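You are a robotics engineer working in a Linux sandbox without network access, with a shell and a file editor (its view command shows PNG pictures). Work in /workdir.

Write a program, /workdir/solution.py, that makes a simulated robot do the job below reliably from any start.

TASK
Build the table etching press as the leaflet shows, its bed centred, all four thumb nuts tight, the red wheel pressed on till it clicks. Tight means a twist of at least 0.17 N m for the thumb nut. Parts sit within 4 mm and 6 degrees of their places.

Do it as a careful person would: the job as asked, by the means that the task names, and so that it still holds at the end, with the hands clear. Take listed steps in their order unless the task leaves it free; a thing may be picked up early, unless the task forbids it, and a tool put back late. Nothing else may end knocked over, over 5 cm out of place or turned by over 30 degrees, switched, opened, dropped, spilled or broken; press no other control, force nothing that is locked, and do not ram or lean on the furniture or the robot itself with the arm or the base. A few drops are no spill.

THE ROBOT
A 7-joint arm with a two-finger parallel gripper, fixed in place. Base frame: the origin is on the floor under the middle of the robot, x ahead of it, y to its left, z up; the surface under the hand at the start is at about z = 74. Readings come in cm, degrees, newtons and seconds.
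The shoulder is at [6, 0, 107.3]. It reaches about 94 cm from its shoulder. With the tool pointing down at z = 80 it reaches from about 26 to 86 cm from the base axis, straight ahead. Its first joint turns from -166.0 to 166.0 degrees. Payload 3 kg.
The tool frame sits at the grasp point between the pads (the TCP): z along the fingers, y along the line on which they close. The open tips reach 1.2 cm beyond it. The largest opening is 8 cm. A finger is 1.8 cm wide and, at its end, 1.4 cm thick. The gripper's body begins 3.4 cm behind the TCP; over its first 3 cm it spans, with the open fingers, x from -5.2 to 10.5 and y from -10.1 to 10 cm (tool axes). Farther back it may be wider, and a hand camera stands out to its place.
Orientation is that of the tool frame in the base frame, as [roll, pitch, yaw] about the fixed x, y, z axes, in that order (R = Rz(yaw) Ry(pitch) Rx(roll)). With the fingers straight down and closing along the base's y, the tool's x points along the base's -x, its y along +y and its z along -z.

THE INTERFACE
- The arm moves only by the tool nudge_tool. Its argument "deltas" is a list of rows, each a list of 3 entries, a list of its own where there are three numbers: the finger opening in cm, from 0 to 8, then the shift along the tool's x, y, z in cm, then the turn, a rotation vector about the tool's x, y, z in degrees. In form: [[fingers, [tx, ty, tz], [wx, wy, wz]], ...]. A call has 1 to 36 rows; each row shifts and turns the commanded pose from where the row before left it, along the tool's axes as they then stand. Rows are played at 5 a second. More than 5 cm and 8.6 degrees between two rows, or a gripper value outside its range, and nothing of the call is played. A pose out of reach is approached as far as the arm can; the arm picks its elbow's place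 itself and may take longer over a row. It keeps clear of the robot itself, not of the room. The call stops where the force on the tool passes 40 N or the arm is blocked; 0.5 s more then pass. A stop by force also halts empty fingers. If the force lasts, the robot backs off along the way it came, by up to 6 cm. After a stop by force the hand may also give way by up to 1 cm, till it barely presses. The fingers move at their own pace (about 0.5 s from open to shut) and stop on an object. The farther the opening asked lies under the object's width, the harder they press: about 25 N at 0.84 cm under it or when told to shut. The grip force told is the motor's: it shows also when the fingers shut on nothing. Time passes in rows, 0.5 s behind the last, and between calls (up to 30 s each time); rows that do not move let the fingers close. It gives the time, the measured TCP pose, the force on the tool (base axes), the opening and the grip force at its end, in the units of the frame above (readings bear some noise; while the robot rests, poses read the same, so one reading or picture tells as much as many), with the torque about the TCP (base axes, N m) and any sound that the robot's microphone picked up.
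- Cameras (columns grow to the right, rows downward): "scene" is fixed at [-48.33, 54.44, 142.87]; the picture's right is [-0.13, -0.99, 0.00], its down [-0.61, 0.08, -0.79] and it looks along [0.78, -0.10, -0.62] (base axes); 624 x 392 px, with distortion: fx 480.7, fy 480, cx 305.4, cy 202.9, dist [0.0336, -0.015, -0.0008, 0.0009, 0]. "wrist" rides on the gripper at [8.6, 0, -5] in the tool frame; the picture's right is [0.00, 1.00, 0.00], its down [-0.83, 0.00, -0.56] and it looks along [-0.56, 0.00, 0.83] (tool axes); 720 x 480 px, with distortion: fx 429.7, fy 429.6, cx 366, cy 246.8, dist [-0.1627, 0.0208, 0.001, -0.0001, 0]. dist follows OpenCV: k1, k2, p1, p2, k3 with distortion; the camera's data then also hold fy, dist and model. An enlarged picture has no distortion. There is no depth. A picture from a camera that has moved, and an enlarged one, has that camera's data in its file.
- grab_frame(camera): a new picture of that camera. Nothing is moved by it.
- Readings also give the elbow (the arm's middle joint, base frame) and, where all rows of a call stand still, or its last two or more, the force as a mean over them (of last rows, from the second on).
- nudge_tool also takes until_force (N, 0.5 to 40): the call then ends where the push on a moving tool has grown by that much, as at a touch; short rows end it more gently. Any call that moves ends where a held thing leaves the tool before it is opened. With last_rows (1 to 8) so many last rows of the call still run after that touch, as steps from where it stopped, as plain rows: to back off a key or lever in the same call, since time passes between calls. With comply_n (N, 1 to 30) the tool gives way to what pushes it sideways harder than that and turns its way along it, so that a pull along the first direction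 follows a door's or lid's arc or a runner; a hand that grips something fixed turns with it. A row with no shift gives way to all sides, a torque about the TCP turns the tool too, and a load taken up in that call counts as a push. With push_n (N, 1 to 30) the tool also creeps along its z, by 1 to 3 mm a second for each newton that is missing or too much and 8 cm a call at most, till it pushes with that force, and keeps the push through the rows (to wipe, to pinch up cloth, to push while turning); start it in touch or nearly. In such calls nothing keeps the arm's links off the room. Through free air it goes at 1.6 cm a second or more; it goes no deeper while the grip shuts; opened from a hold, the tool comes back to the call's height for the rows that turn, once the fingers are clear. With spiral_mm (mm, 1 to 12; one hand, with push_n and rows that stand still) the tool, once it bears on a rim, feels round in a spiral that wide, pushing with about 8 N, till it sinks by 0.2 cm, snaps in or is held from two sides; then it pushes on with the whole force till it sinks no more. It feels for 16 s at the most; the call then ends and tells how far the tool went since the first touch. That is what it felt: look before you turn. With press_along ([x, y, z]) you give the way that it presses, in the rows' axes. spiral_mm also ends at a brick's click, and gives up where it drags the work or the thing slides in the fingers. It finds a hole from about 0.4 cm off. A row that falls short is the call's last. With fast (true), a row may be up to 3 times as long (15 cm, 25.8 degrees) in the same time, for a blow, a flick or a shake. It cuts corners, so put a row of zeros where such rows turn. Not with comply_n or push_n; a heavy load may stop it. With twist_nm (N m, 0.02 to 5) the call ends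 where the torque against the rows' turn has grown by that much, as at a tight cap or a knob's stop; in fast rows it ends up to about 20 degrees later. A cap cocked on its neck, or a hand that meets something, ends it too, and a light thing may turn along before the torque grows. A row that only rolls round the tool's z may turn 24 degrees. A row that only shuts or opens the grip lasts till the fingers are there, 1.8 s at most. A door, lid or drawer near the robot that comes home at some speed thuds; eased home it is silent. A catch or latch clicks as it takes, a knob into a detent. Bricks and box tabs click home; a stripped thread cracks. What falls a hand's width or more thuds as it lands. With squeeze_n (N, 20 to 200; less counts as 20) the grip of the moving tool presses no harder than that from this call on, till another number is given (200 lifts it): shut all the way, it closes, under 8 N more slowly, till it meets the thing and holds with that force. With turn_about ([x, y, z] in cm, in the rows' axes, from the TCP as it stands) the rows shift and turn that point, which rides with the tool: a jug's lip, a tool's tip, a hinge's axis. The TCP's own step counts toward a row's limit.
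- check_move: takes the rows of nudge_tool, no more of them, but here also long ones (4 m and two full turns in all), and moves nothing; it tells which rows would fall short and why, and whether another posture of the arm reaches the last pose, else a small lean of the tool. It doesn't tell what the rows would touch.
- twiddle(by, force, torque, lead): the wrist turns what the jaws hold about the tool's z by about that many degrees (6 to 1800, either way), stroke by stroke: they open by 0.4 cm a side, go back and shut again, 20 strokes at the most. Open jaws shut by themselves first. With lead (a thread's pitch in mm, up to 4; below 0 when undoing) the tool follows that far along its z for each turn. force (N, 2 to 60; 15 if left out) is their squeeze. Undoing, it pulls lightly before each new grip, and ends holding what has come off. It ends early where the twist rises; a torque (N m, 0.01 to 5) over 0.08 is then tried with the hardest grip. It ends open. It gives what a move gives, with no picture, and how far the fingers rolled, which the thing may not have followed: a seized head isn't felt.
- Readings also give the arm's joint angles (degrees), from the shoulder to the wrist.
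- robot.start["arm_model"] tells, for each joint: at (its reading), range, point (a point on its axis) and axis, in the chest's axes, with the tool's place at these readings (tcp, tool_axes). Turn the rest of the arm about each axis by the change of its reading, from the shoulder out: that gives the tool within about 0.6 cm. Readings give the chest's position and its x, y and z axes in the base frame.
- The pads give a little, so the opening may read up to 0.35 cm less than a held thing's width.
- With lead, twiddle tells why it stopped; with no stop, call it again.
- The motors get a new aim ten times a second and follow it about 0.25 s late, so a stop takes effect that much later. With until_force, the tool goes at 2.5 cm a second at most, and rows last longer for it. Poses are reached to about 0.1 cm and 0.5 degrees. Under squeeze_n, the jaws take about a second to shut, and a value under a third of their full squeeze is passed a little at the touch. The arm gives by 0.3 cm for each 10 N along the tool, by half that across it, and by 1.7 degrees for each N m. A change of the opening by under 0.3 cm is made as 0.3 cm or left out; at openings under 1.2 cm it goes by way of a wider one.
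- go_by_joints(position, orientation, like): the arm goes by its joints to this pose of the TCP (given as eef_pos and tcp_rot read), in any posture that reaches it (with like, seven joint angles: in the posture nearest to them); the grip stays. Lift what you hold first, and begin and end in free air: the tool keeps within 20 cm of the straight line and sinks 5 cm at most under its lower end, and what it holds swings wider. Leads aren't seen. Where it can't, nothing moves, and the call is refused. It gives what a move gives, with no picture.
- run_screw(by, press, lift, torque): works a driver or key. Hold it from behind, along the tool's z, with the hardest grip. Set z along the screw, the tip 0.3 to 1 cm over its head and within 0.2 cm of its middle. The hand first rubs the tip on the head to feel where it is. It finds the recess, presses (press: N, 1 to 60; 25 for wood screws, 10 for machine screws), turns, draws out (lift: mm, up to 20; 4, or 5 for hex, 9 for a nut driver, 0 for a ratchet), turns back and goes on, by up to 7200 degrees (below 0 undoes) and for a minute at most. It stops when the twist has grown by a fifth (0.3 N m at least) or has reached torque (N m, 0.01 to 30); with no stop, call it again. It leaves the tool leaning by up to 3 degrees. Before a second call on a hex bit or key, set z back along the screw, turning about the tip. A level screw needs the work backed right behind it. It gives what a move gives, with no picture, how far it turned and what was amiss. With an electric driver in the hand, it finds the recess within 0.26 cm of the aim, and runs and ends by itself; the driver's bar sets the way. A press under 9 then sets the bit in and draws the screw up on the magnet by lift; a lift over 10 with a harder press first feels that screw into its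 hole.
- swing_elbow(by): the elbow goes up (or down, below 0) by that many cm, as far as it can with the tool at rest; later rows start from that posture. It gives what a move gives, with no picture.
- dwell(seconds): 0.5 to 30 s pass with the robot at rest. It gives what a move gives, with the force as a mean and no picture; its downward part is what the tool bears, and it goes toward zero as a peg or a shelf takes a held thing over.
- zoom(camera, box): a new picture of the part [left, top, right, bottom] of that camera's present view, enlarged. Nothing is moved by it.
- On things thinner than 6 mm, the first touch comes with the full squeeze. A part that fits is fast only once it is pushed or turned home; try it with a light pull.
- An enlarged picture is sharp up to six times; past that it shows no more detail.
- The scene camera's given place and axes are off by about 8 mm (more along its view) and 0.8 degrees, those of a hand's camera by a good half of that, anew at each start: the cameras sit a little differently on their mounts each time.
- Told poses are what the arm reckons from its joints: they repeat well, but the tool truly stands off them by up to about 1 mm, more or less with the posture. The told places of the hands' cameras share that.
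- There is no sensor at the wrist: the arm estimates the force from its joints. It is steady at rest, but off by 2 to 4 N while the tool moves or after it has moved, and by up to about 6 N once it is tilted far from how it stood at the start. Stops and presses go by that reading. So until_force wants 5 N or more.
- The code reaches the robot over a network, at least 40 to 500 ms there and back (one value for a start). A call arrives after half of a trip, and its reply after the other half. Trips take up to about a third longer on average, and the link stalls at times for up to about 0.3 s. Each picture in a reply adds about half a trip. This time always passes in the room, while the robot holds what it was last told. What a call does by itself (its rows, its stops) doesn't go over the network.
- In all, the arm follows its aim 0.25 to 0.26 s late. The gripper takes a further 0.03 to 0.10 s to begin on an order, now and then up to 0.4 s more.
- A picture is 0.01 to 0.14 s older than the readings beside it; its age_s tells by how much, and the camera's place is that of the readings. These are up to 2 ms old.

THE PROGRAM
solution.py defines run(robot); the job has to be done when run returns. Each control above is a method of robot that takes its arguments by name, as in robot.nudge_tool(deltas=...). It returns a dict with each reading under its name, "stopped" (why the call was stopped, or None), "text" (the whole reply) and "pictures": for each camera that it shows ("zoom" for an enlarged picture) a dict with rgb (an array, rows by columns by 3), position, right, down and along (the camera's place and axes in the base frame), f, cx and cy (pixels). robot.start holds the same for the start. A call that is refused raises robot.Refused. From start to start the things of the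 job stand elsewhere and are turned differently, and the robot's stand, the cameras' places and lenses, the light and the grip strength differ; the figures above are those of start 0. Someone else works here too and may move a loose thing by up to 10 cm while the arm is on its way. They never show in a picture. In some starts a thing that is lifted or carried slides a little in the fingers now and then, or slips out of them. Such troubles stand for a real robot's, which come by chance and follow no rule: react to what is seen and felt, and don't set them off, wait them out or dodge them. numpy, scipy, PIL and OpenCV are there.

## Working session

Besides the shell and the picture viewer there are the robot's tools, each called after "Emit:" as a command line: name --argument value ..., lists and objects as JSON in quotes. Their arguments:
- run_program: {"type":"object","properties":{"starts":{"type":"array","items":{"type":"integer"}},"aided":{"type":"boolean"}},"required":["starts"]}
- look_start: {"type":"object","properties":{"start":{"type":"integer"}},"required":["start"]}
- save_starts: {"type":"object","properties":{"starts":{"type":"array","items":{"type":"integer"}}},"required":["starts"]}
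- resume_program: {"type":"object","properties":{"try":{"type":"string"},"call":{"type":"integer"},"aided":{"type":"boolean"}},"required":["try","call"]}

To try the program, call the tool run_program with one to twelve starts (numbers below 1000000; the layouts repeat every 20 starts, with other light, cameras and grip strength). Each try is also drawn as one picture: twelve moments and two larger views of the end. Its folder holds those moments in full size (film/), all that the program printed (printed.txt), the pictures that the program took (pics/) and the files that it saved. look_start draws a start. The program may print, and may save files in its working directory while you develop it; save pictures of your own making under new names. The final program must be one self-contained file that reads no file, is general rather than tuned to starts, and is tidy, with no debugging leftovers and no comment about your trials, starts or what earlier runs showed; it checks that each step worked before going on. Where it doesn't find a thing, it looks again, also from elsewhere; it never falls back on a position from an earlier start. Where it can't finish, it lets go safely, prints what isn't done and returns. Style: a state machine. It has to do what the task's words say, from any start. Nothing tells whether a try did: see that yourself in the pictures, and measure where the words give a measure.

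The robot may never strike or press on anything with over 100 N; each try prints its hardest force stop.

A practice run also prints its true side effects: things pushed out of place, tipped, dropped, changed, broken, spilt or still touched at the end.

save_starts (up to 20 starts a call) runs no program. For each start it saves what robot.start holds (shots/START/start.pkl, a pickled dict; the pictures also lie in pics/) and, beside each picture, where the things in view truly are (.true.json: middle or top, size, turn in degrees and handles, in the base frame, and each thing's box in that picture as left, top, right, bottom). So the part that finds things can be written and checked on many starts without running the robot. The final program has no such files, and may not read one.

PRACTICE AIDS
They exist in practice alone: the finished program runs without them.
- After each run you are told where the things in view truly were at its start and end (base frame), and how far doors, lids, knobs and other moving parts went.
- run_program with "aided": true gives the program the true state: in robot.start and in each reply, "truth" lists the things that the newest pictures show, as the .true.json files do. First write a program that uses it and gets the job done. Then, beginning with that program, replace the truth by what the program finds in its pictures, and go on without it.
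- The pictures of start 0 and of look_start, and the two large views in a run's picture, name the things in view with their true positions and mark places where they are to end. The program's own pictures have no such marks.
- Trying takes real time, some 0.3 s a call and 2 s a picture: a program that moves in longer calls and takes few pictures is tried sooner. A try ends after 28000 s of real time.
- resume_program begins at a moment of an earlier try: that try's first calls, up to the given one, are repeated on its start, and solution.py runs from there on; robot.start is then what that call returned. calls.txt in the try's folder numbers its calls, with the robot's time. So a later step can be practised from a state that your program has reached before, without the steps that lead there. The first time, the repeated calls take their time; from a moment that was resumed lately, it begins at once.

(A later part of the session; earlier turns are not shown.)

```bash
cd /workdir && ls src dev && wc -l src/* && cat dev/build.sh && cat dev/hook.py && cat dev/e1.py && cat dev/ed.py
```

```text
dev:
FE.pkl
FE2.pkl
FE_old.pkl
build.sh
cal.py
e1.py
ed.py
hook.py
inst.pkl
mont.py
r3.py
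r4.py
refine.py
refine2.py
show.py
t1.py
t10.py
t11.py
t12.py
t2.py
t3.py
t4.py
t5.py
t6.py
t7.py
t8.py
t9.py
tools.py
x1.py
x2.py
x3.py
x4.py
x5.py
xlib.py

src:
10_geom.py
15_parts.py
20_view.py
25_search.py
30_arm.py
40_kinds.py
50_bench.py
60_plans.py
70_job.py
  168 src/10_geom.py
   58 src/15_parts.py
  151 src/20_view.py
  164 src/25_search.py
  217 src/30_arm.py
  140 src/40_kinds.py
  171 src/50_bench.py
  153 src/60_plans.py
  340 src/70_job.py
 1562 total
#!/bin/bash
# build.sh [final | RESUME_PKL]
cd /workdir
if [ "$1" = final ]; then cat src/[0-8]*.py > solution.py
else cat src/[0-8]*.py dev/hook.py > solution.py; [ -n "$1" ] && echo "_RESUME='$(realpath $1)'" >> solution.py; fi
python3 -c "exec(open('solution.py').read())" && wc -l solution.py


# --- dev only: logging, overlays, state snapshots
import pickle as _pk, time as _tm, os as _os, traceback as _tb, copy as _cp
np.set_printoptions(precision=2,suppress=True,linewidth=170)
_N=dict(calls=0,pic=0,t0=_tm.time()); _META=[]
class _Proxy:
    def __init__(s,r): s._r=r; s.start=r.start; s.Refused=r.Refused
    def __getattr__(s,n):
        if n.startswith('__'): raise AttributeError(n)
        f=getattr(s._r,n)
        def g(**k):
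            _N['calls']+=1
            r=f(**k)
            if 'time_s' in r: _N['t']=r['time_s']
            snd=[l for l in r.get('text','').split('\n') if 'sound' in l.lower() or 'heard' in l.lower()]
            if r.get('stopped') or snd: print('   [call %d %s] stop: %s %s'%(_N['calls'],n,str(r.get('stopped'))[:90],snd or ''))
            return r
        return g
_pic=Arm.picture
def _picture(s,points=None):
    v=_pic(s,points); _N['pic']+=1; v.n=_N['pic']; v.tool=s.pose; v.opening=s.opening; v.E=s.mount_error; v.state=_N.get('state'); v.call=_N['calls']; v.drawn=[]
    _META.append(v); return v
Arm.picture=_picture
def _vstate(v):
    d=dict(v.__dict__); d.pop('tone'); rgb=d.pop('rgb')
    if 'jpg' not in d: d['jpg']=v.jpg=cv2.imencode('.jpg',rgb,[cv2.IMWRITE_JPEG_QUALITY,97,cv2.IMWRITE_JPEG_SAMPLING_FACTOR,cv2.IMWRITE_JPEG_SAMPLING_FACTOR_444])[1]
    return d
def _vmake(d):
    v=View.__new__(View); v.__dict__.update(d); v.rgb=cv2.imdecode(d['jpg'],1); v.tone=np.log(cv2.GaussianBlur(v.rgb.astype(np.float32),(0,0),0.8)+40); return v
_G={k:v for k,v in list(globals().items()) if isinstance(v,(Solid,Kind))}; _GI={id(v):k for k,v in _G.items()}
def _flat(o,memo):
    if id(o) in _GI: return ('@g',_GI[id(o)])
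    if isinstance(o,View): return ('@v',_flat(_vstate(o),memo))
    if isinstance(o,(Part,Pick,Fit)): return ('@o',type(o).__name__,id(o),_flat(o.__dict__,memo))
    if isinstance(o,dict): return ('@d',type(o),[(_flat(k,memo),_flat(v,memo)) for k,v in o.items()])
    if type(o) in (list,tuple): return type(o)(_flat(x,memo) for x in o)
    return o
def _unflat(o,memo):
    if type(o) is tuple and o and isinstance(o[0],str):
        if o[0]=='@g': return _G[o[1]]
        if o[0]=='@v': return _vmake(_unflat(o[1],memo))
        if o[0]=='@d': return o[1]({_unflat(k,memo):_unflat(v,memo) for k,v in o[2]})
        if o[0]=='@o':
            if o[2] not in memo:
                c=globals()[o[1]]; x=memo[o[2]]=c.__new__(c); x.__dict__.update(_unflat(o[3],memo))
            return memo[o[2]]
    if type(o) in (list,tuple): return type(o)(_unflat(x,memo) for x in o)
    return o
def _pp(T): return '%s r%s'%(T[:3,3].round(2),rotvec_of(T).round(1))
def _wrap(name):
    f=getattr(Job,name)
    def g(s,*a,**k):
        _N['state']=name; _N['n']=_N.get('n',0)+1
        if _N['n']>_LIMIT: raise SystemExit('dev: too many states')
        print('== %s call %d pic %d t=%.0f real=%.0f %s'%(name,_N['calls'],_N['pic'],_N.get('t',0),_tm.time()-_N['t0'],(s.part.kind.name+' '+str(s.part.place)+' tilt %.0f'%angle_between(s.part.pose[:3,2],Z)) if s.part and name!='choose' else ''))
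        if name in('choose','carry','survey','tighten','press_wheel','locate','check','set_down'):
            st={k:v for k,v in s.__dict__.items() if k not in('robot','arm','bench','planner','find_press')}
            ar={k:v for k,v in s.arm.__dict__.items() if k not in('robot','kinematics','reply')}
            start={k:v for k,v in s.robot.start.items() if k!='pictures'}
            _pk.dump(_flat((name,st,ar,(s.bench.parts,s.bench.frame),start,_N['pic']),{}),open('state_%04d.pkl'%_N['calls'],'wb'))
        return f(s,*a,**k)
    g.__name__=name; setattr(Job,name,g)
_LIMIT=220
for _n in ('find_press','survey','choose','locate','approach','grip','carry','insert','release','check','set_down','tighten','press_home','press_wheel','inspect','finish','recover','give_up'):
    if hasattr(Job,_n): _wrap(_n)
_fit=fit_pose
def fit_pose(views,solid,T,*a,**k):
    r=_fit(views,solid,T,*a,**k)
    for v in views:
        if hasattr(v,'drawn'): v.drawn=[d for d in v.drawn if d[0] is not solid]+[(solid,r[0])]
    return r
_id=identify
def identify(views,kind,place,*a,**k):
    T=_id(views,kind,place,*a,**k); v=views[-1]
    if T is None: print('   identify pic',v.n,kind.name,np.array(place),'NONE %.2f'%_N.get('like',0))
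    else:
        for w in views: w.drawn=[(kind.solid,T)]
        print('   identify pic',v.n,kind.name,T[:3,3],'tilt %.0f'%angle_between(T[:3,2],Z),np.array([likeness(w,kind.solid,T) for w in views]))
    return T
_lk=likeness
def likeness(v,solid,T):
    _N['like']=r=_lk(v,solid,T); v.drawn=[d for d in getattr(v,'drawn',[]) if d[0] is not solid]+[(solid,T)]; return r
def _log(name):
    f=getattr(Job,name)
    def g(s,*a,**k):
        p=s.part; P=p.pose; H=s.held; r=f(s,*a,**k)
        if name=='measure_held' and s.held is not None: print('   held pic',_N['pic'],'like %.2f'%_N.get('like',0),'at',s.held[:3,3],'moved',(s.held-H)[:3,3],rotvec_of(s.held@inverse(H)).round(1),'open %.2f'%s.arm.opening,'grip',s.arm.reply['grip_force'])
        else: print('  ',name,'pic',_N['pic'],r,'like %.2f'%_N.get('like',0),(p.pose-P)[:3,3],rotvec_of(p.pose@inverse(P)).round(1))
        return r
    setattr(Job,name,g)
_log('follow');_log('measure_held')
_tf=Bench.track_frame
def _track(s,v):
    r=_tf(s,v); sc=v.screens; v.screens=[p.body for p in s.parts]+hand_bodies(s.arm.pose,s.arm.opening)[1:]; print('   frame pic',v.n,s.frame[:3,3],'%.2f'%bearing_of(s.frame[:3,0]),'score %.2f'%match_edges(v,FRAME,s.frame,.04)[3].mean()); v.screens=sc; return r
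Bench.track_frame=_track
_mv=Arm.move
def _move(s,T,*a,**k):
    r=_mv(s,T,*a,**k)
    if _N['state'] in('insert','press_wheel','press_home'): print('   move err',(s.pose-T)[:3,3],'F',s.force.round(1))
    return r
Arm.move=_move
_ih=Job.is_home
def _is_home(s,T,*a,**k):
    r=_ih(s,T,*a,**k)
    if _N['state']=='insert': print('   home?',r,s.off_seat(T)[0],'%.1f'%s.off_seat(T)[1],'short %.2f'%a[0])
    return r
Job.is_home=_is_home
_run=run
_RESUME=_CALL=None; _DEFAULTS=dict(lost_at=None)
def run(robot):
    robot=_Proxy(robot)
    if _RESUME:
        name,st,ar,parts,start,_N['pic']=_unflat(_pk.load(open(_RESUME,'rb')),{}); now=robot.start; robot.start=start; _N['calls']=_CALL or int(_RESUME[-8:-4])
        def init(s,robot):
            s.robot=robot; s.arm=Arm.__new__(Arm); s.arm.__dict__.update(ar); s.arm.robot=robot; s.arm.reply=now if 'eef_pos' in now else robot._r.dwell(seconds=0.5); s.arm.move_origin(np.eye(4))
            s.bench=Bench(s.arm); s.bench.parts,s.bench.frame=parts if type(parts) is tuple else (parts,np.eye(4)); s.planner=Planner(s.bench); s.__dict__.update({**_DEFAULTS,**st}); s.find_press=getattr(s,name)
        Job.__init__=init
    try: _run(robot)
    except BaseException: print(_tb.format_exc()[-900:])
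    print('END calls',_N['calls'],'pics',_N['pic'],'t',_N.get('t'),'real %.0f'%(_tm.time()-_N['t0']))
    _pk.dump(_flat(_META,{}),open('views.pkl','wb'))
_CALL=358
def _exp(s):
    arm=s.arm; arm.asked_opening=0; arm.aim=arm.pose; out=[]
    for k in range(26):
        arm.play(arm.roll_rows(5)+arm.still_rows(1)); out.append('%d:%.2f/%.2f%s'%(5*k+5,arm.twist,arm.opening,arm.heard))
    print(' '.join(out))
    arm.set_fingers(3.3); print('open',arm.twist); arm.set_fingers(0); print('shut',arm.twist); out=[]
    for k in range(10):
        arm.play(arm.roll_rows(-3)+arm.still_rows(1)); out.append('%d:%.2f/%.2f%s'%(-3*k-3,arm.twist,arm.opening,arm.heard))
    print(' '.join(out))
    s.let_go(3); s.part.seat=s.seat; s.part.pose=pose(s.seat); s.steps=s.steps[-1:]
    return s.choose
Job.tighten=_exp
def _pw(s):
    arm=s.arm
    for k in range(16):
        arm.move(pose(-.07*X)@arm.aim); print(k,arm.force,(arm.pose@s.held)[:3,3],arm.heard)
        if arm.heard: break
    return s.release
Job.press_wheel=_pw
def sub(f,*pairs):
    f='/workdir/'+f; s=open(f).read()
    for a,b in zip(pairs[::2],pairs[1::2]):
        assert a in s,(f,a); s=s.replace(a,b)
    open(f,'w').write(s)
def cut(f,a,b,new):
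    f='/workdir/'+f; s=open(f).read(); i=s.index(a); j=s.index(b,i); open(f,'w').write(s[:i]+new+s[j:])
```

```bash
cd /workdir && cat src/70_job.py
```

```text
# ---------------------------------------------------------------------------
# The job, as a state machine: each state is a method that gives the next one
# ---------------------------------------------------------------------------

BENCH_HEIGHT = 74.0
SWEEPS = [([(x, -3) for x in (-32, 0, 32)], 90),
          ([(x, -9) for x in (-46, -16, 16, 46)], 60),
          ([(x, 4) for x in (-30, 0, 30)], 125)]
SIDESTEPS = [0 * X, 0 * X, 0.1 * X, -0.1 * X, 0.1 * Y, -0.1 * Y]
STATES_PER_STEP = 70
TOUCH = 14
THREAD_PITCH = 0.1
TIGHT = 0.3


class Job:
    def __init__(self, robot):
        self.robot = robot
        self.arm = Arm(robot)
        self.bench = Bench(self.arm)
        self.planner = Planner(self.bench)
        self.steps = [(kind, seat) for kind in KINDS for seat in kind.seats]
        self.calibrated = False
        self.part = self.pick = self.held = self.plan = self.lost_at = None
        self.states = self.sweeps = self.misfits = 0

    @property
    def seat(self):
        return self.steps[0][1]

    # Finding things

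    def find_press(self):
        """Find the frame, take its axes for all that follows, and calibrate the wrist camera on it."""
        arm, bench = self.arm, self.bench
        arm.move_origin(inverse(arm.origin))
        scene = View(self.robot.grab_frame(camera="scene")["pictures"]["scene"])
        arm.move_origin(spot_frame(scene, BENCH_HEIGHT)[1])
        bench.face((0, 0, 4), 34, 90, 15)
        turns = [spin(Z * yaw) for yaw in range(-15, 16, 2)]
        arm.move_origin(search(arm.picture(), FRAME, green, turns, np.zeros(3), 8, 0.3)[0][1])
        views, marks = [], []
        for bearing, slant, distance in ((90, 8, 24), (160, 34, 23), (90, 48, 28), (20, 34, 23)):
            bench.face((0, 0, 6), distance, bearing, slant)
            views.append(arm.picture(around((0, 0, 6), 9.5)))
        for opening in (8, 1.5):
            arm.set_fingers(opening)
            view = arm.picture(apply(arm.pose, box((-1.5, 1.5), (-opening / 2 - 2, opening / 2 + 2), (-1.5, 2))))
            marks += pad_marks(view, arm.pose, arm.opening)
        frame, mount_error, score = calibrate(views, marks, np.eye(4))
        if score < 0.3:
            raise Trouble("the frame was not made out")
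        arm.move_origin(frame)
        arm.mount_error, self.calibrated = mount_error, True
        return self.survey

    def survey(self):
        """Look for missing parts: first where one was lost, then over the whole bench from changing sides."""
        if self.lost_at is not None:
            stations, bearing, self.lost_at = [self.lost_at], 90, None
        elif self.sweeps < 2 * len(SWEEPS):
            stations, bearing = SWEEPS[self.sweeps % len(SWEEPS)]
            self.sweeps += 1
        else:
            return self.give_up
        self.bench.survey(stations, bearing, thorough=bool(self.bench.parts))
        return self.choose

    def choose(self):
        if not self.steps:
            return self.finish
        loose = [part for part in self.bench.parts if part.kind is self.steps[0][0] and not part.seat]
        if not loose:
            return self.survey
        self.part = min(loose, key=lambda part: angle_between(part.pose[:3, 2], Z))
        return self.approach

    def locate(self):
        """Take a fresh look at a part that may have shifted."""
        return self.approach if self.bench.confirm(self.part) else self.lose_part()

    def lose_part(self):
        print(f"The {self.part.kind.name} is not where it was; looking for it.")
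        self.lost_at = self.part.place[:2] if self.held is None else (self.arm.pose @ self.held)[:2, 3]
        self.bench.parts.remove(self.part)
        self.part = self.held = None
        return self.survey

    # Taking a part

    def approach(self):
        """Plan a grip, go in front of it and make sure of how the part lies."""
        part, planner = self.part, self.planner
        self.pick = pick = planner.pick(part, self.seat)
        if pick is None:
            raise Trouble(f"there is no room to take the {part.kind.name}")
        self.arm.set_fingers(pick.opening)
        self.arm.travel(pick.tool @ pose(-RUN_UP * Z))
        part.views = part.views[-2:] + [self.bench.picture_of(part)]
        found = identify(part.views, part.kind, part.place, [part.pose])
        if found is None:
            return self.locate
        as_planned = self.follow(found) and planner.has_room(part, pick.tool, pick.opening, 0.03)
        return self.grip if as_planned else self.approach

    def follow(self, found):
        """Take a new pose for the part and shift the grip with it; gives whether the change was slight."""
        part, pick = self.part, self.pick
        before, part.pose = part.pose, part.kind.nearest(found, part.pose)
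        pick.tool = pose(((part.pose - before) @ inverse(pick.held))[:3, 3]) @ pick.tool
        return gap(before, found)[0] < 1 and part.kind.angle(found, before) < (8 if part.kind.small else 3)

    def grip(self):
        arm, part, pick = self.arm, self.part, self.pick
        self.planner.failed.append(pick.tool)
        touched = arm.move(pick.tool, 1.0, until_force=10)
        if gap(arm.pose, pick.tool)[0] > 0.4:
            self.back_off()
            raise Trouble("the fingers met something")
        part.views = part.views[-2:] + [self.bench.picture_of(part)]
        found = fit_pose(part.views, part.kind.solid, part.pose, narrowing(0.2))[0]
        if likeness(part.views[-1], part.kind.solid, found) < 0.7 * ALIKE or not self.follow(found):
            self.back_off()
            return self.locate
        if not touched and gap(arm.aim, pick.tool)[0] > 0.12:
            arm.move_freely(pick.tool, 0.3)
        held = inverse(arm.pose) @ part.pose
        self.held = pose(PAD_MIDDLE * Z) @ swing(held[:3, :3] @ pick.held[1, :3], Y) @ pose(-PAD_MIDDLE * Z) @ held
        self.held[1, 3] = pick.held[1, 3]
        arm.set_fingers(0)
        if not self.holds():
            self.let_go(pick.opening)
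            raise Trouble(f"the fingers missed the {part.kind.name}")
        self.planner.failed.pop()
        if part.kind.proud and self.is_home(part.pose, part.kind.proud + 0.2):
            return self.fastening()
        arm.move_freely(pose(4 * Z) @ arm.aim, 1.0)
        return self.carry

    def holds(self):
        return self.held is not None and abs(self.arm.opening - self.pick.width + 0.12) < 0.37

    def measure_held(self):
        """See how the part sits in the fingers."""
        arm, part, solid = self.arm, self.part, self.part.kind.solid
        if not self.holds():
            raise Trouble(f"the {part.kind.name} has slipped")
        part.pose = arm.pose @ self.held
        views = [self.bench.picture_of(part)]

        def fitted(slide, turn):
            guess = arm.pose @ pose(slide) @ spin(Y * turn) @ self.held
            return fit_pose(views, solid, guess, narrowing(0.2, 0.03), ((0.5, 0.2, 0.5), (5, 20, 5)), arm.pose[:3, :3])[0]

        found = fitted(0 * X, 0)
        if likeness(views[0], solid, found) < 0.5:
            slides = itertools.product((0 * X, 0.5 * X, -0.5 * X, 0.5 * Z, -0.5 * Z), (0, 12, -12, 28, -28))
            found = max(itertools.starmap(fitted, slides), key=lambda T: evidence(views, solid, T))
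        if likeness(views[0], solid, found) > 0.7 * ALIKE:
            part.pose = part.kind.settled(found)
            self.held = inverse(arm.pose) @ part.pose

    def load(self):
        return [apply(self.held, self.part.kind.solid.corners)]

    def back_off(self):
        self.arm.move(self.arm.aim @ pose(-4 * Z), 1.0)

    def let_go(self, opening):
        self.arm.set_fingers(opening)
        self.part.pose, self.held = self.arm.pose @ self.held, None
        self.back_off()

    def set_down(self):
        """Put the part down, as upright as the grip allows, to take it anew."""
        self.measure_held()
        tool = self.planner.resting(self.part, self.held, self.pick.width)
        if tool is None:
            raise Trouble(f"there is no room to put the {self.part.kind.name} down")
        self.arm.travel(pose(1.5 * Z) @ tool, self.load())
        self.arm.move(pose(-0.1 * Z) @ tool, 0.25, until_force=10)
        self.let_go(self.pick.width + RELEASE)
        return self.locate

    # Fitting a part

    def carry(self):
        """Bring the part before its seat, and measure it and the frame there."""
        arm, part = self.arm, self.part
        plan = self.planner.fit(part, self.seat, self.held, self.pick.width)
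        if plan is None:
            return self.set_down
        arm.travel(plan.tool_at(part.kind.hover), self.load())
        self.measure_held()
        self.bench.track_frame(arm.picture())
        self.plan = self.planner.fit(part, self.seat, self.held, self.pick.width, facing=arm.pose[:3, 0])
        lined_up = self.plan and np.less(gap(self.plan.tool_at(part.kind.hover), arm.pose), (1.0, 10)).all()
        return self.insert if lined_up else self.carry

    def off_seat(self, T):
        """How far a pose of the part is from its seat, along the frame's axes, and by what angle."""
        seated = self.bench.frame @ pose(self.seat)
        return apply(inverse(seated), T[:3, 3]), self.part.kind.angle(T, seated)

    def is_home(self, T, short=0.0, most_angle=10):
        """Whether a pose of the part is on its way in, no more than `short` from its seat."""
        offset, angle = self.off_seat(T)
        entry = self.part.kind.entry
        offset -= entry * np.clip(offset @ entry, 0, short)
        return (np.abs(offset) < self.part.kind.play).all() and angle < most_angle

    def insert(self):
        arm, plan, kind = self.arm, self.plan, self.part.kind
        sidestep = SIDESTEPS[self.misfits % len(SIDESTEPS)]
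        plan.tool = pose((self.bench.frame @ swing(Z, kind.entry))[:3, :3] @ sidestep) @ plan.tool
        arm.move_freely(plan.tool_at(kind.hover - 0.2), 1.0)
        arm.move(plan.tool_at(max(plan.short or -1, kind.proud - 0.35)), 0.3, until_force=TOUCH)
        self.measure_held()
        if not self.is_home(self.part.pose, max(plan.short, kind.proud) + 0.05):
            self.misfits += 1
            arm.move_freely(plan.tool_at(kind.hover), 0.8)
            raise Trouble(f"the {kind.name} did not go in")
        return self.fastening()

    def fastening(self):
        return {THUMB_NUTS: self.tighten, RED_WHEEL: self.press_wheel}.get(self.part.kind, self.release)

    def tighten(self):
        """Run the nut down stroke by stroke till it resists."""
        arm, part = self.arm, self.part
        low, high = arm.kinematics.limits[6] + (15, -15)
        stud = apply(self.bench.frame, self.seat)
        height, turned = part.place[2] - stud[2], 0
        while turned < 3600:
            arm.asked_opening = self.pick.width + 0.9
            over = stud + Z * (max(height - THREAD_PITCH * turned / 360, 0) + 0.9)
            upright = pose(over) @ spin(Z * (bearing_of(arm.pose[:3, 1]) - 90)) @ FINGERS_DOWN
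            rows = arm.still_rows(3) + arm.rows_to(upright, 1) + arm.roll_rows(-30 * ((arm.joints[6] - low) // 30))
            arm.play(rows)
            print("   open twist", round(arm.twist, 3), arm.joints, (arm.pose - arm.aim)[:3, 3])
            arm.set_fingers(0)
            stroke = 30 * ((high - arm.joints[6]) // 30)
            rows = arm.rows_to(arm.aim @ pose(0.15 * Z), 1) + arm.roll_rows(stroke, 23.9 if turned < 1700 else 8)
            stopped = arm.play(rows, twist_nm=TIGHT)
            turned += stroke
            print("   turned", turned, "twist", round(arm.twist, 3), arm.force, arm.opening, arm.pose[:3, 3] - stud, arm.reply["time_s"], _N["calls"])
            if stopped:
                break
        return self.release

    def press_wheel(self):
        arm = self.arm
        left = self.off_seat(arm.pose @ self.held)[0] @ X
        arm.move(pose(-(left + 1.0) * self.bench.frame[:3, 0]) @ arm.aim, 0.12, until_force=28)
        print(arm.reply["text"], list(arm.reply))
        self.measure_held()
        print(self.off_seat(self.part.pose))
        return self.release

    def release(self):
        self.let_go(self.pick.width + RELEASE)
        return self.check

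    def check(self):
        """See whether the part sits in its seat; where it seems not to, look from another side as well."""
        part, solid = self.part, self.part.kind.solid
        left = max(self.off_seat(part.pose)[0] @ part.kind.entry, 0)
        part.pose, part.views = part.kind.nearest(self.bench.frame @ pose(self.seat), part.pose), []
        for _ in range(2):
            part.views.append(self.bench.look_at(part, 4))
            self.bench.track_frame(part.views[-1])
            guesses = [pose(apply(self.bench.frame, self.seat + out * part.kind.entry), part.pose[:3, :3])
                       for out in np.arange(0, left + 0.8, 0.4)]
            found = max((fit_pose(part.views, solid, T, narrowing(0.2), (0.3, 10))[0] for T in guesses),
                        key=lambda T: evidence(part.views, solid, T))
            seen = max(likeness(view, solid, found) for view in part.views) > ALIKE
            print("   check", *self.off_seat(found), [round(likeness(view, solid, found), 2) for view in part.views])
            if seen and self.is_home(found, most_angle=5.5):
                part.seat = self.steps.pop(0)[1]
                self.part = None
                self.states = self.sweeps = self.misfits = 0
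                return self.choose
        if not seen:
            return self.lose_part()
        part.pose = part.kind.settled(found)
        self.misfits += 1
        stuck = self.is_home(found, part.kind.hover, 20) and not part.kind.proud
        return self.press_home if stuck and self.misfits % 2 else self.approach

    def press_home(self):
        """Push a part that hangs in its guides down with the shut fingers."""
        tool, depth = self.planner.push(self.part, self.off_seat(self.part.pose)[0] @ Z)
        if tool is not None:
            self.arm.set_fingers(0)
            self.arm.travel(pose(Z) @ tool)
            self.arm.move(pose(-depth * Z) @ tool, 0.25, until_force=TOUCH)
            self.back_off()
        return self.check

    # Setbacks and endings

    def recover(self):
        if not self.calibrated:
            return self.find_press
        if self.part is None:
            return self.choose
        if self.holds():
            return self.carry
        if self.held is None:
            return self.locate
        self.arm.set_fingers(self.pick.opening)
        return self.lose_part()

    def give_up(self):
        if self.holds():
            self.set_down()
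        return self.finish

    def finish(self):
        self.arm.set_fingers(self.arm.opening + 1)
        self.arm.move(pose(8 * Z) @ self.arm.raised(self.arm.aim))
        return None


def run(robot):
    job = Job(robot)
    state = job.find_press
    while state:
        job.states += 1
        try:
            state = state()
        except (Trouble, robot.Refused) as trouble:
            print(f"Setback: {trouble}")
            state = {job.give_up: job.finish, job.finish: None}.get(state, job.recover)
        if job.states == STATES_PER_STEP:
            state = job.give_up
    if job.steps:
        print("Not fitted:", ", ".join(kind.name for kind, _ in job.steps))
    else:
        print("The press is built.")
```

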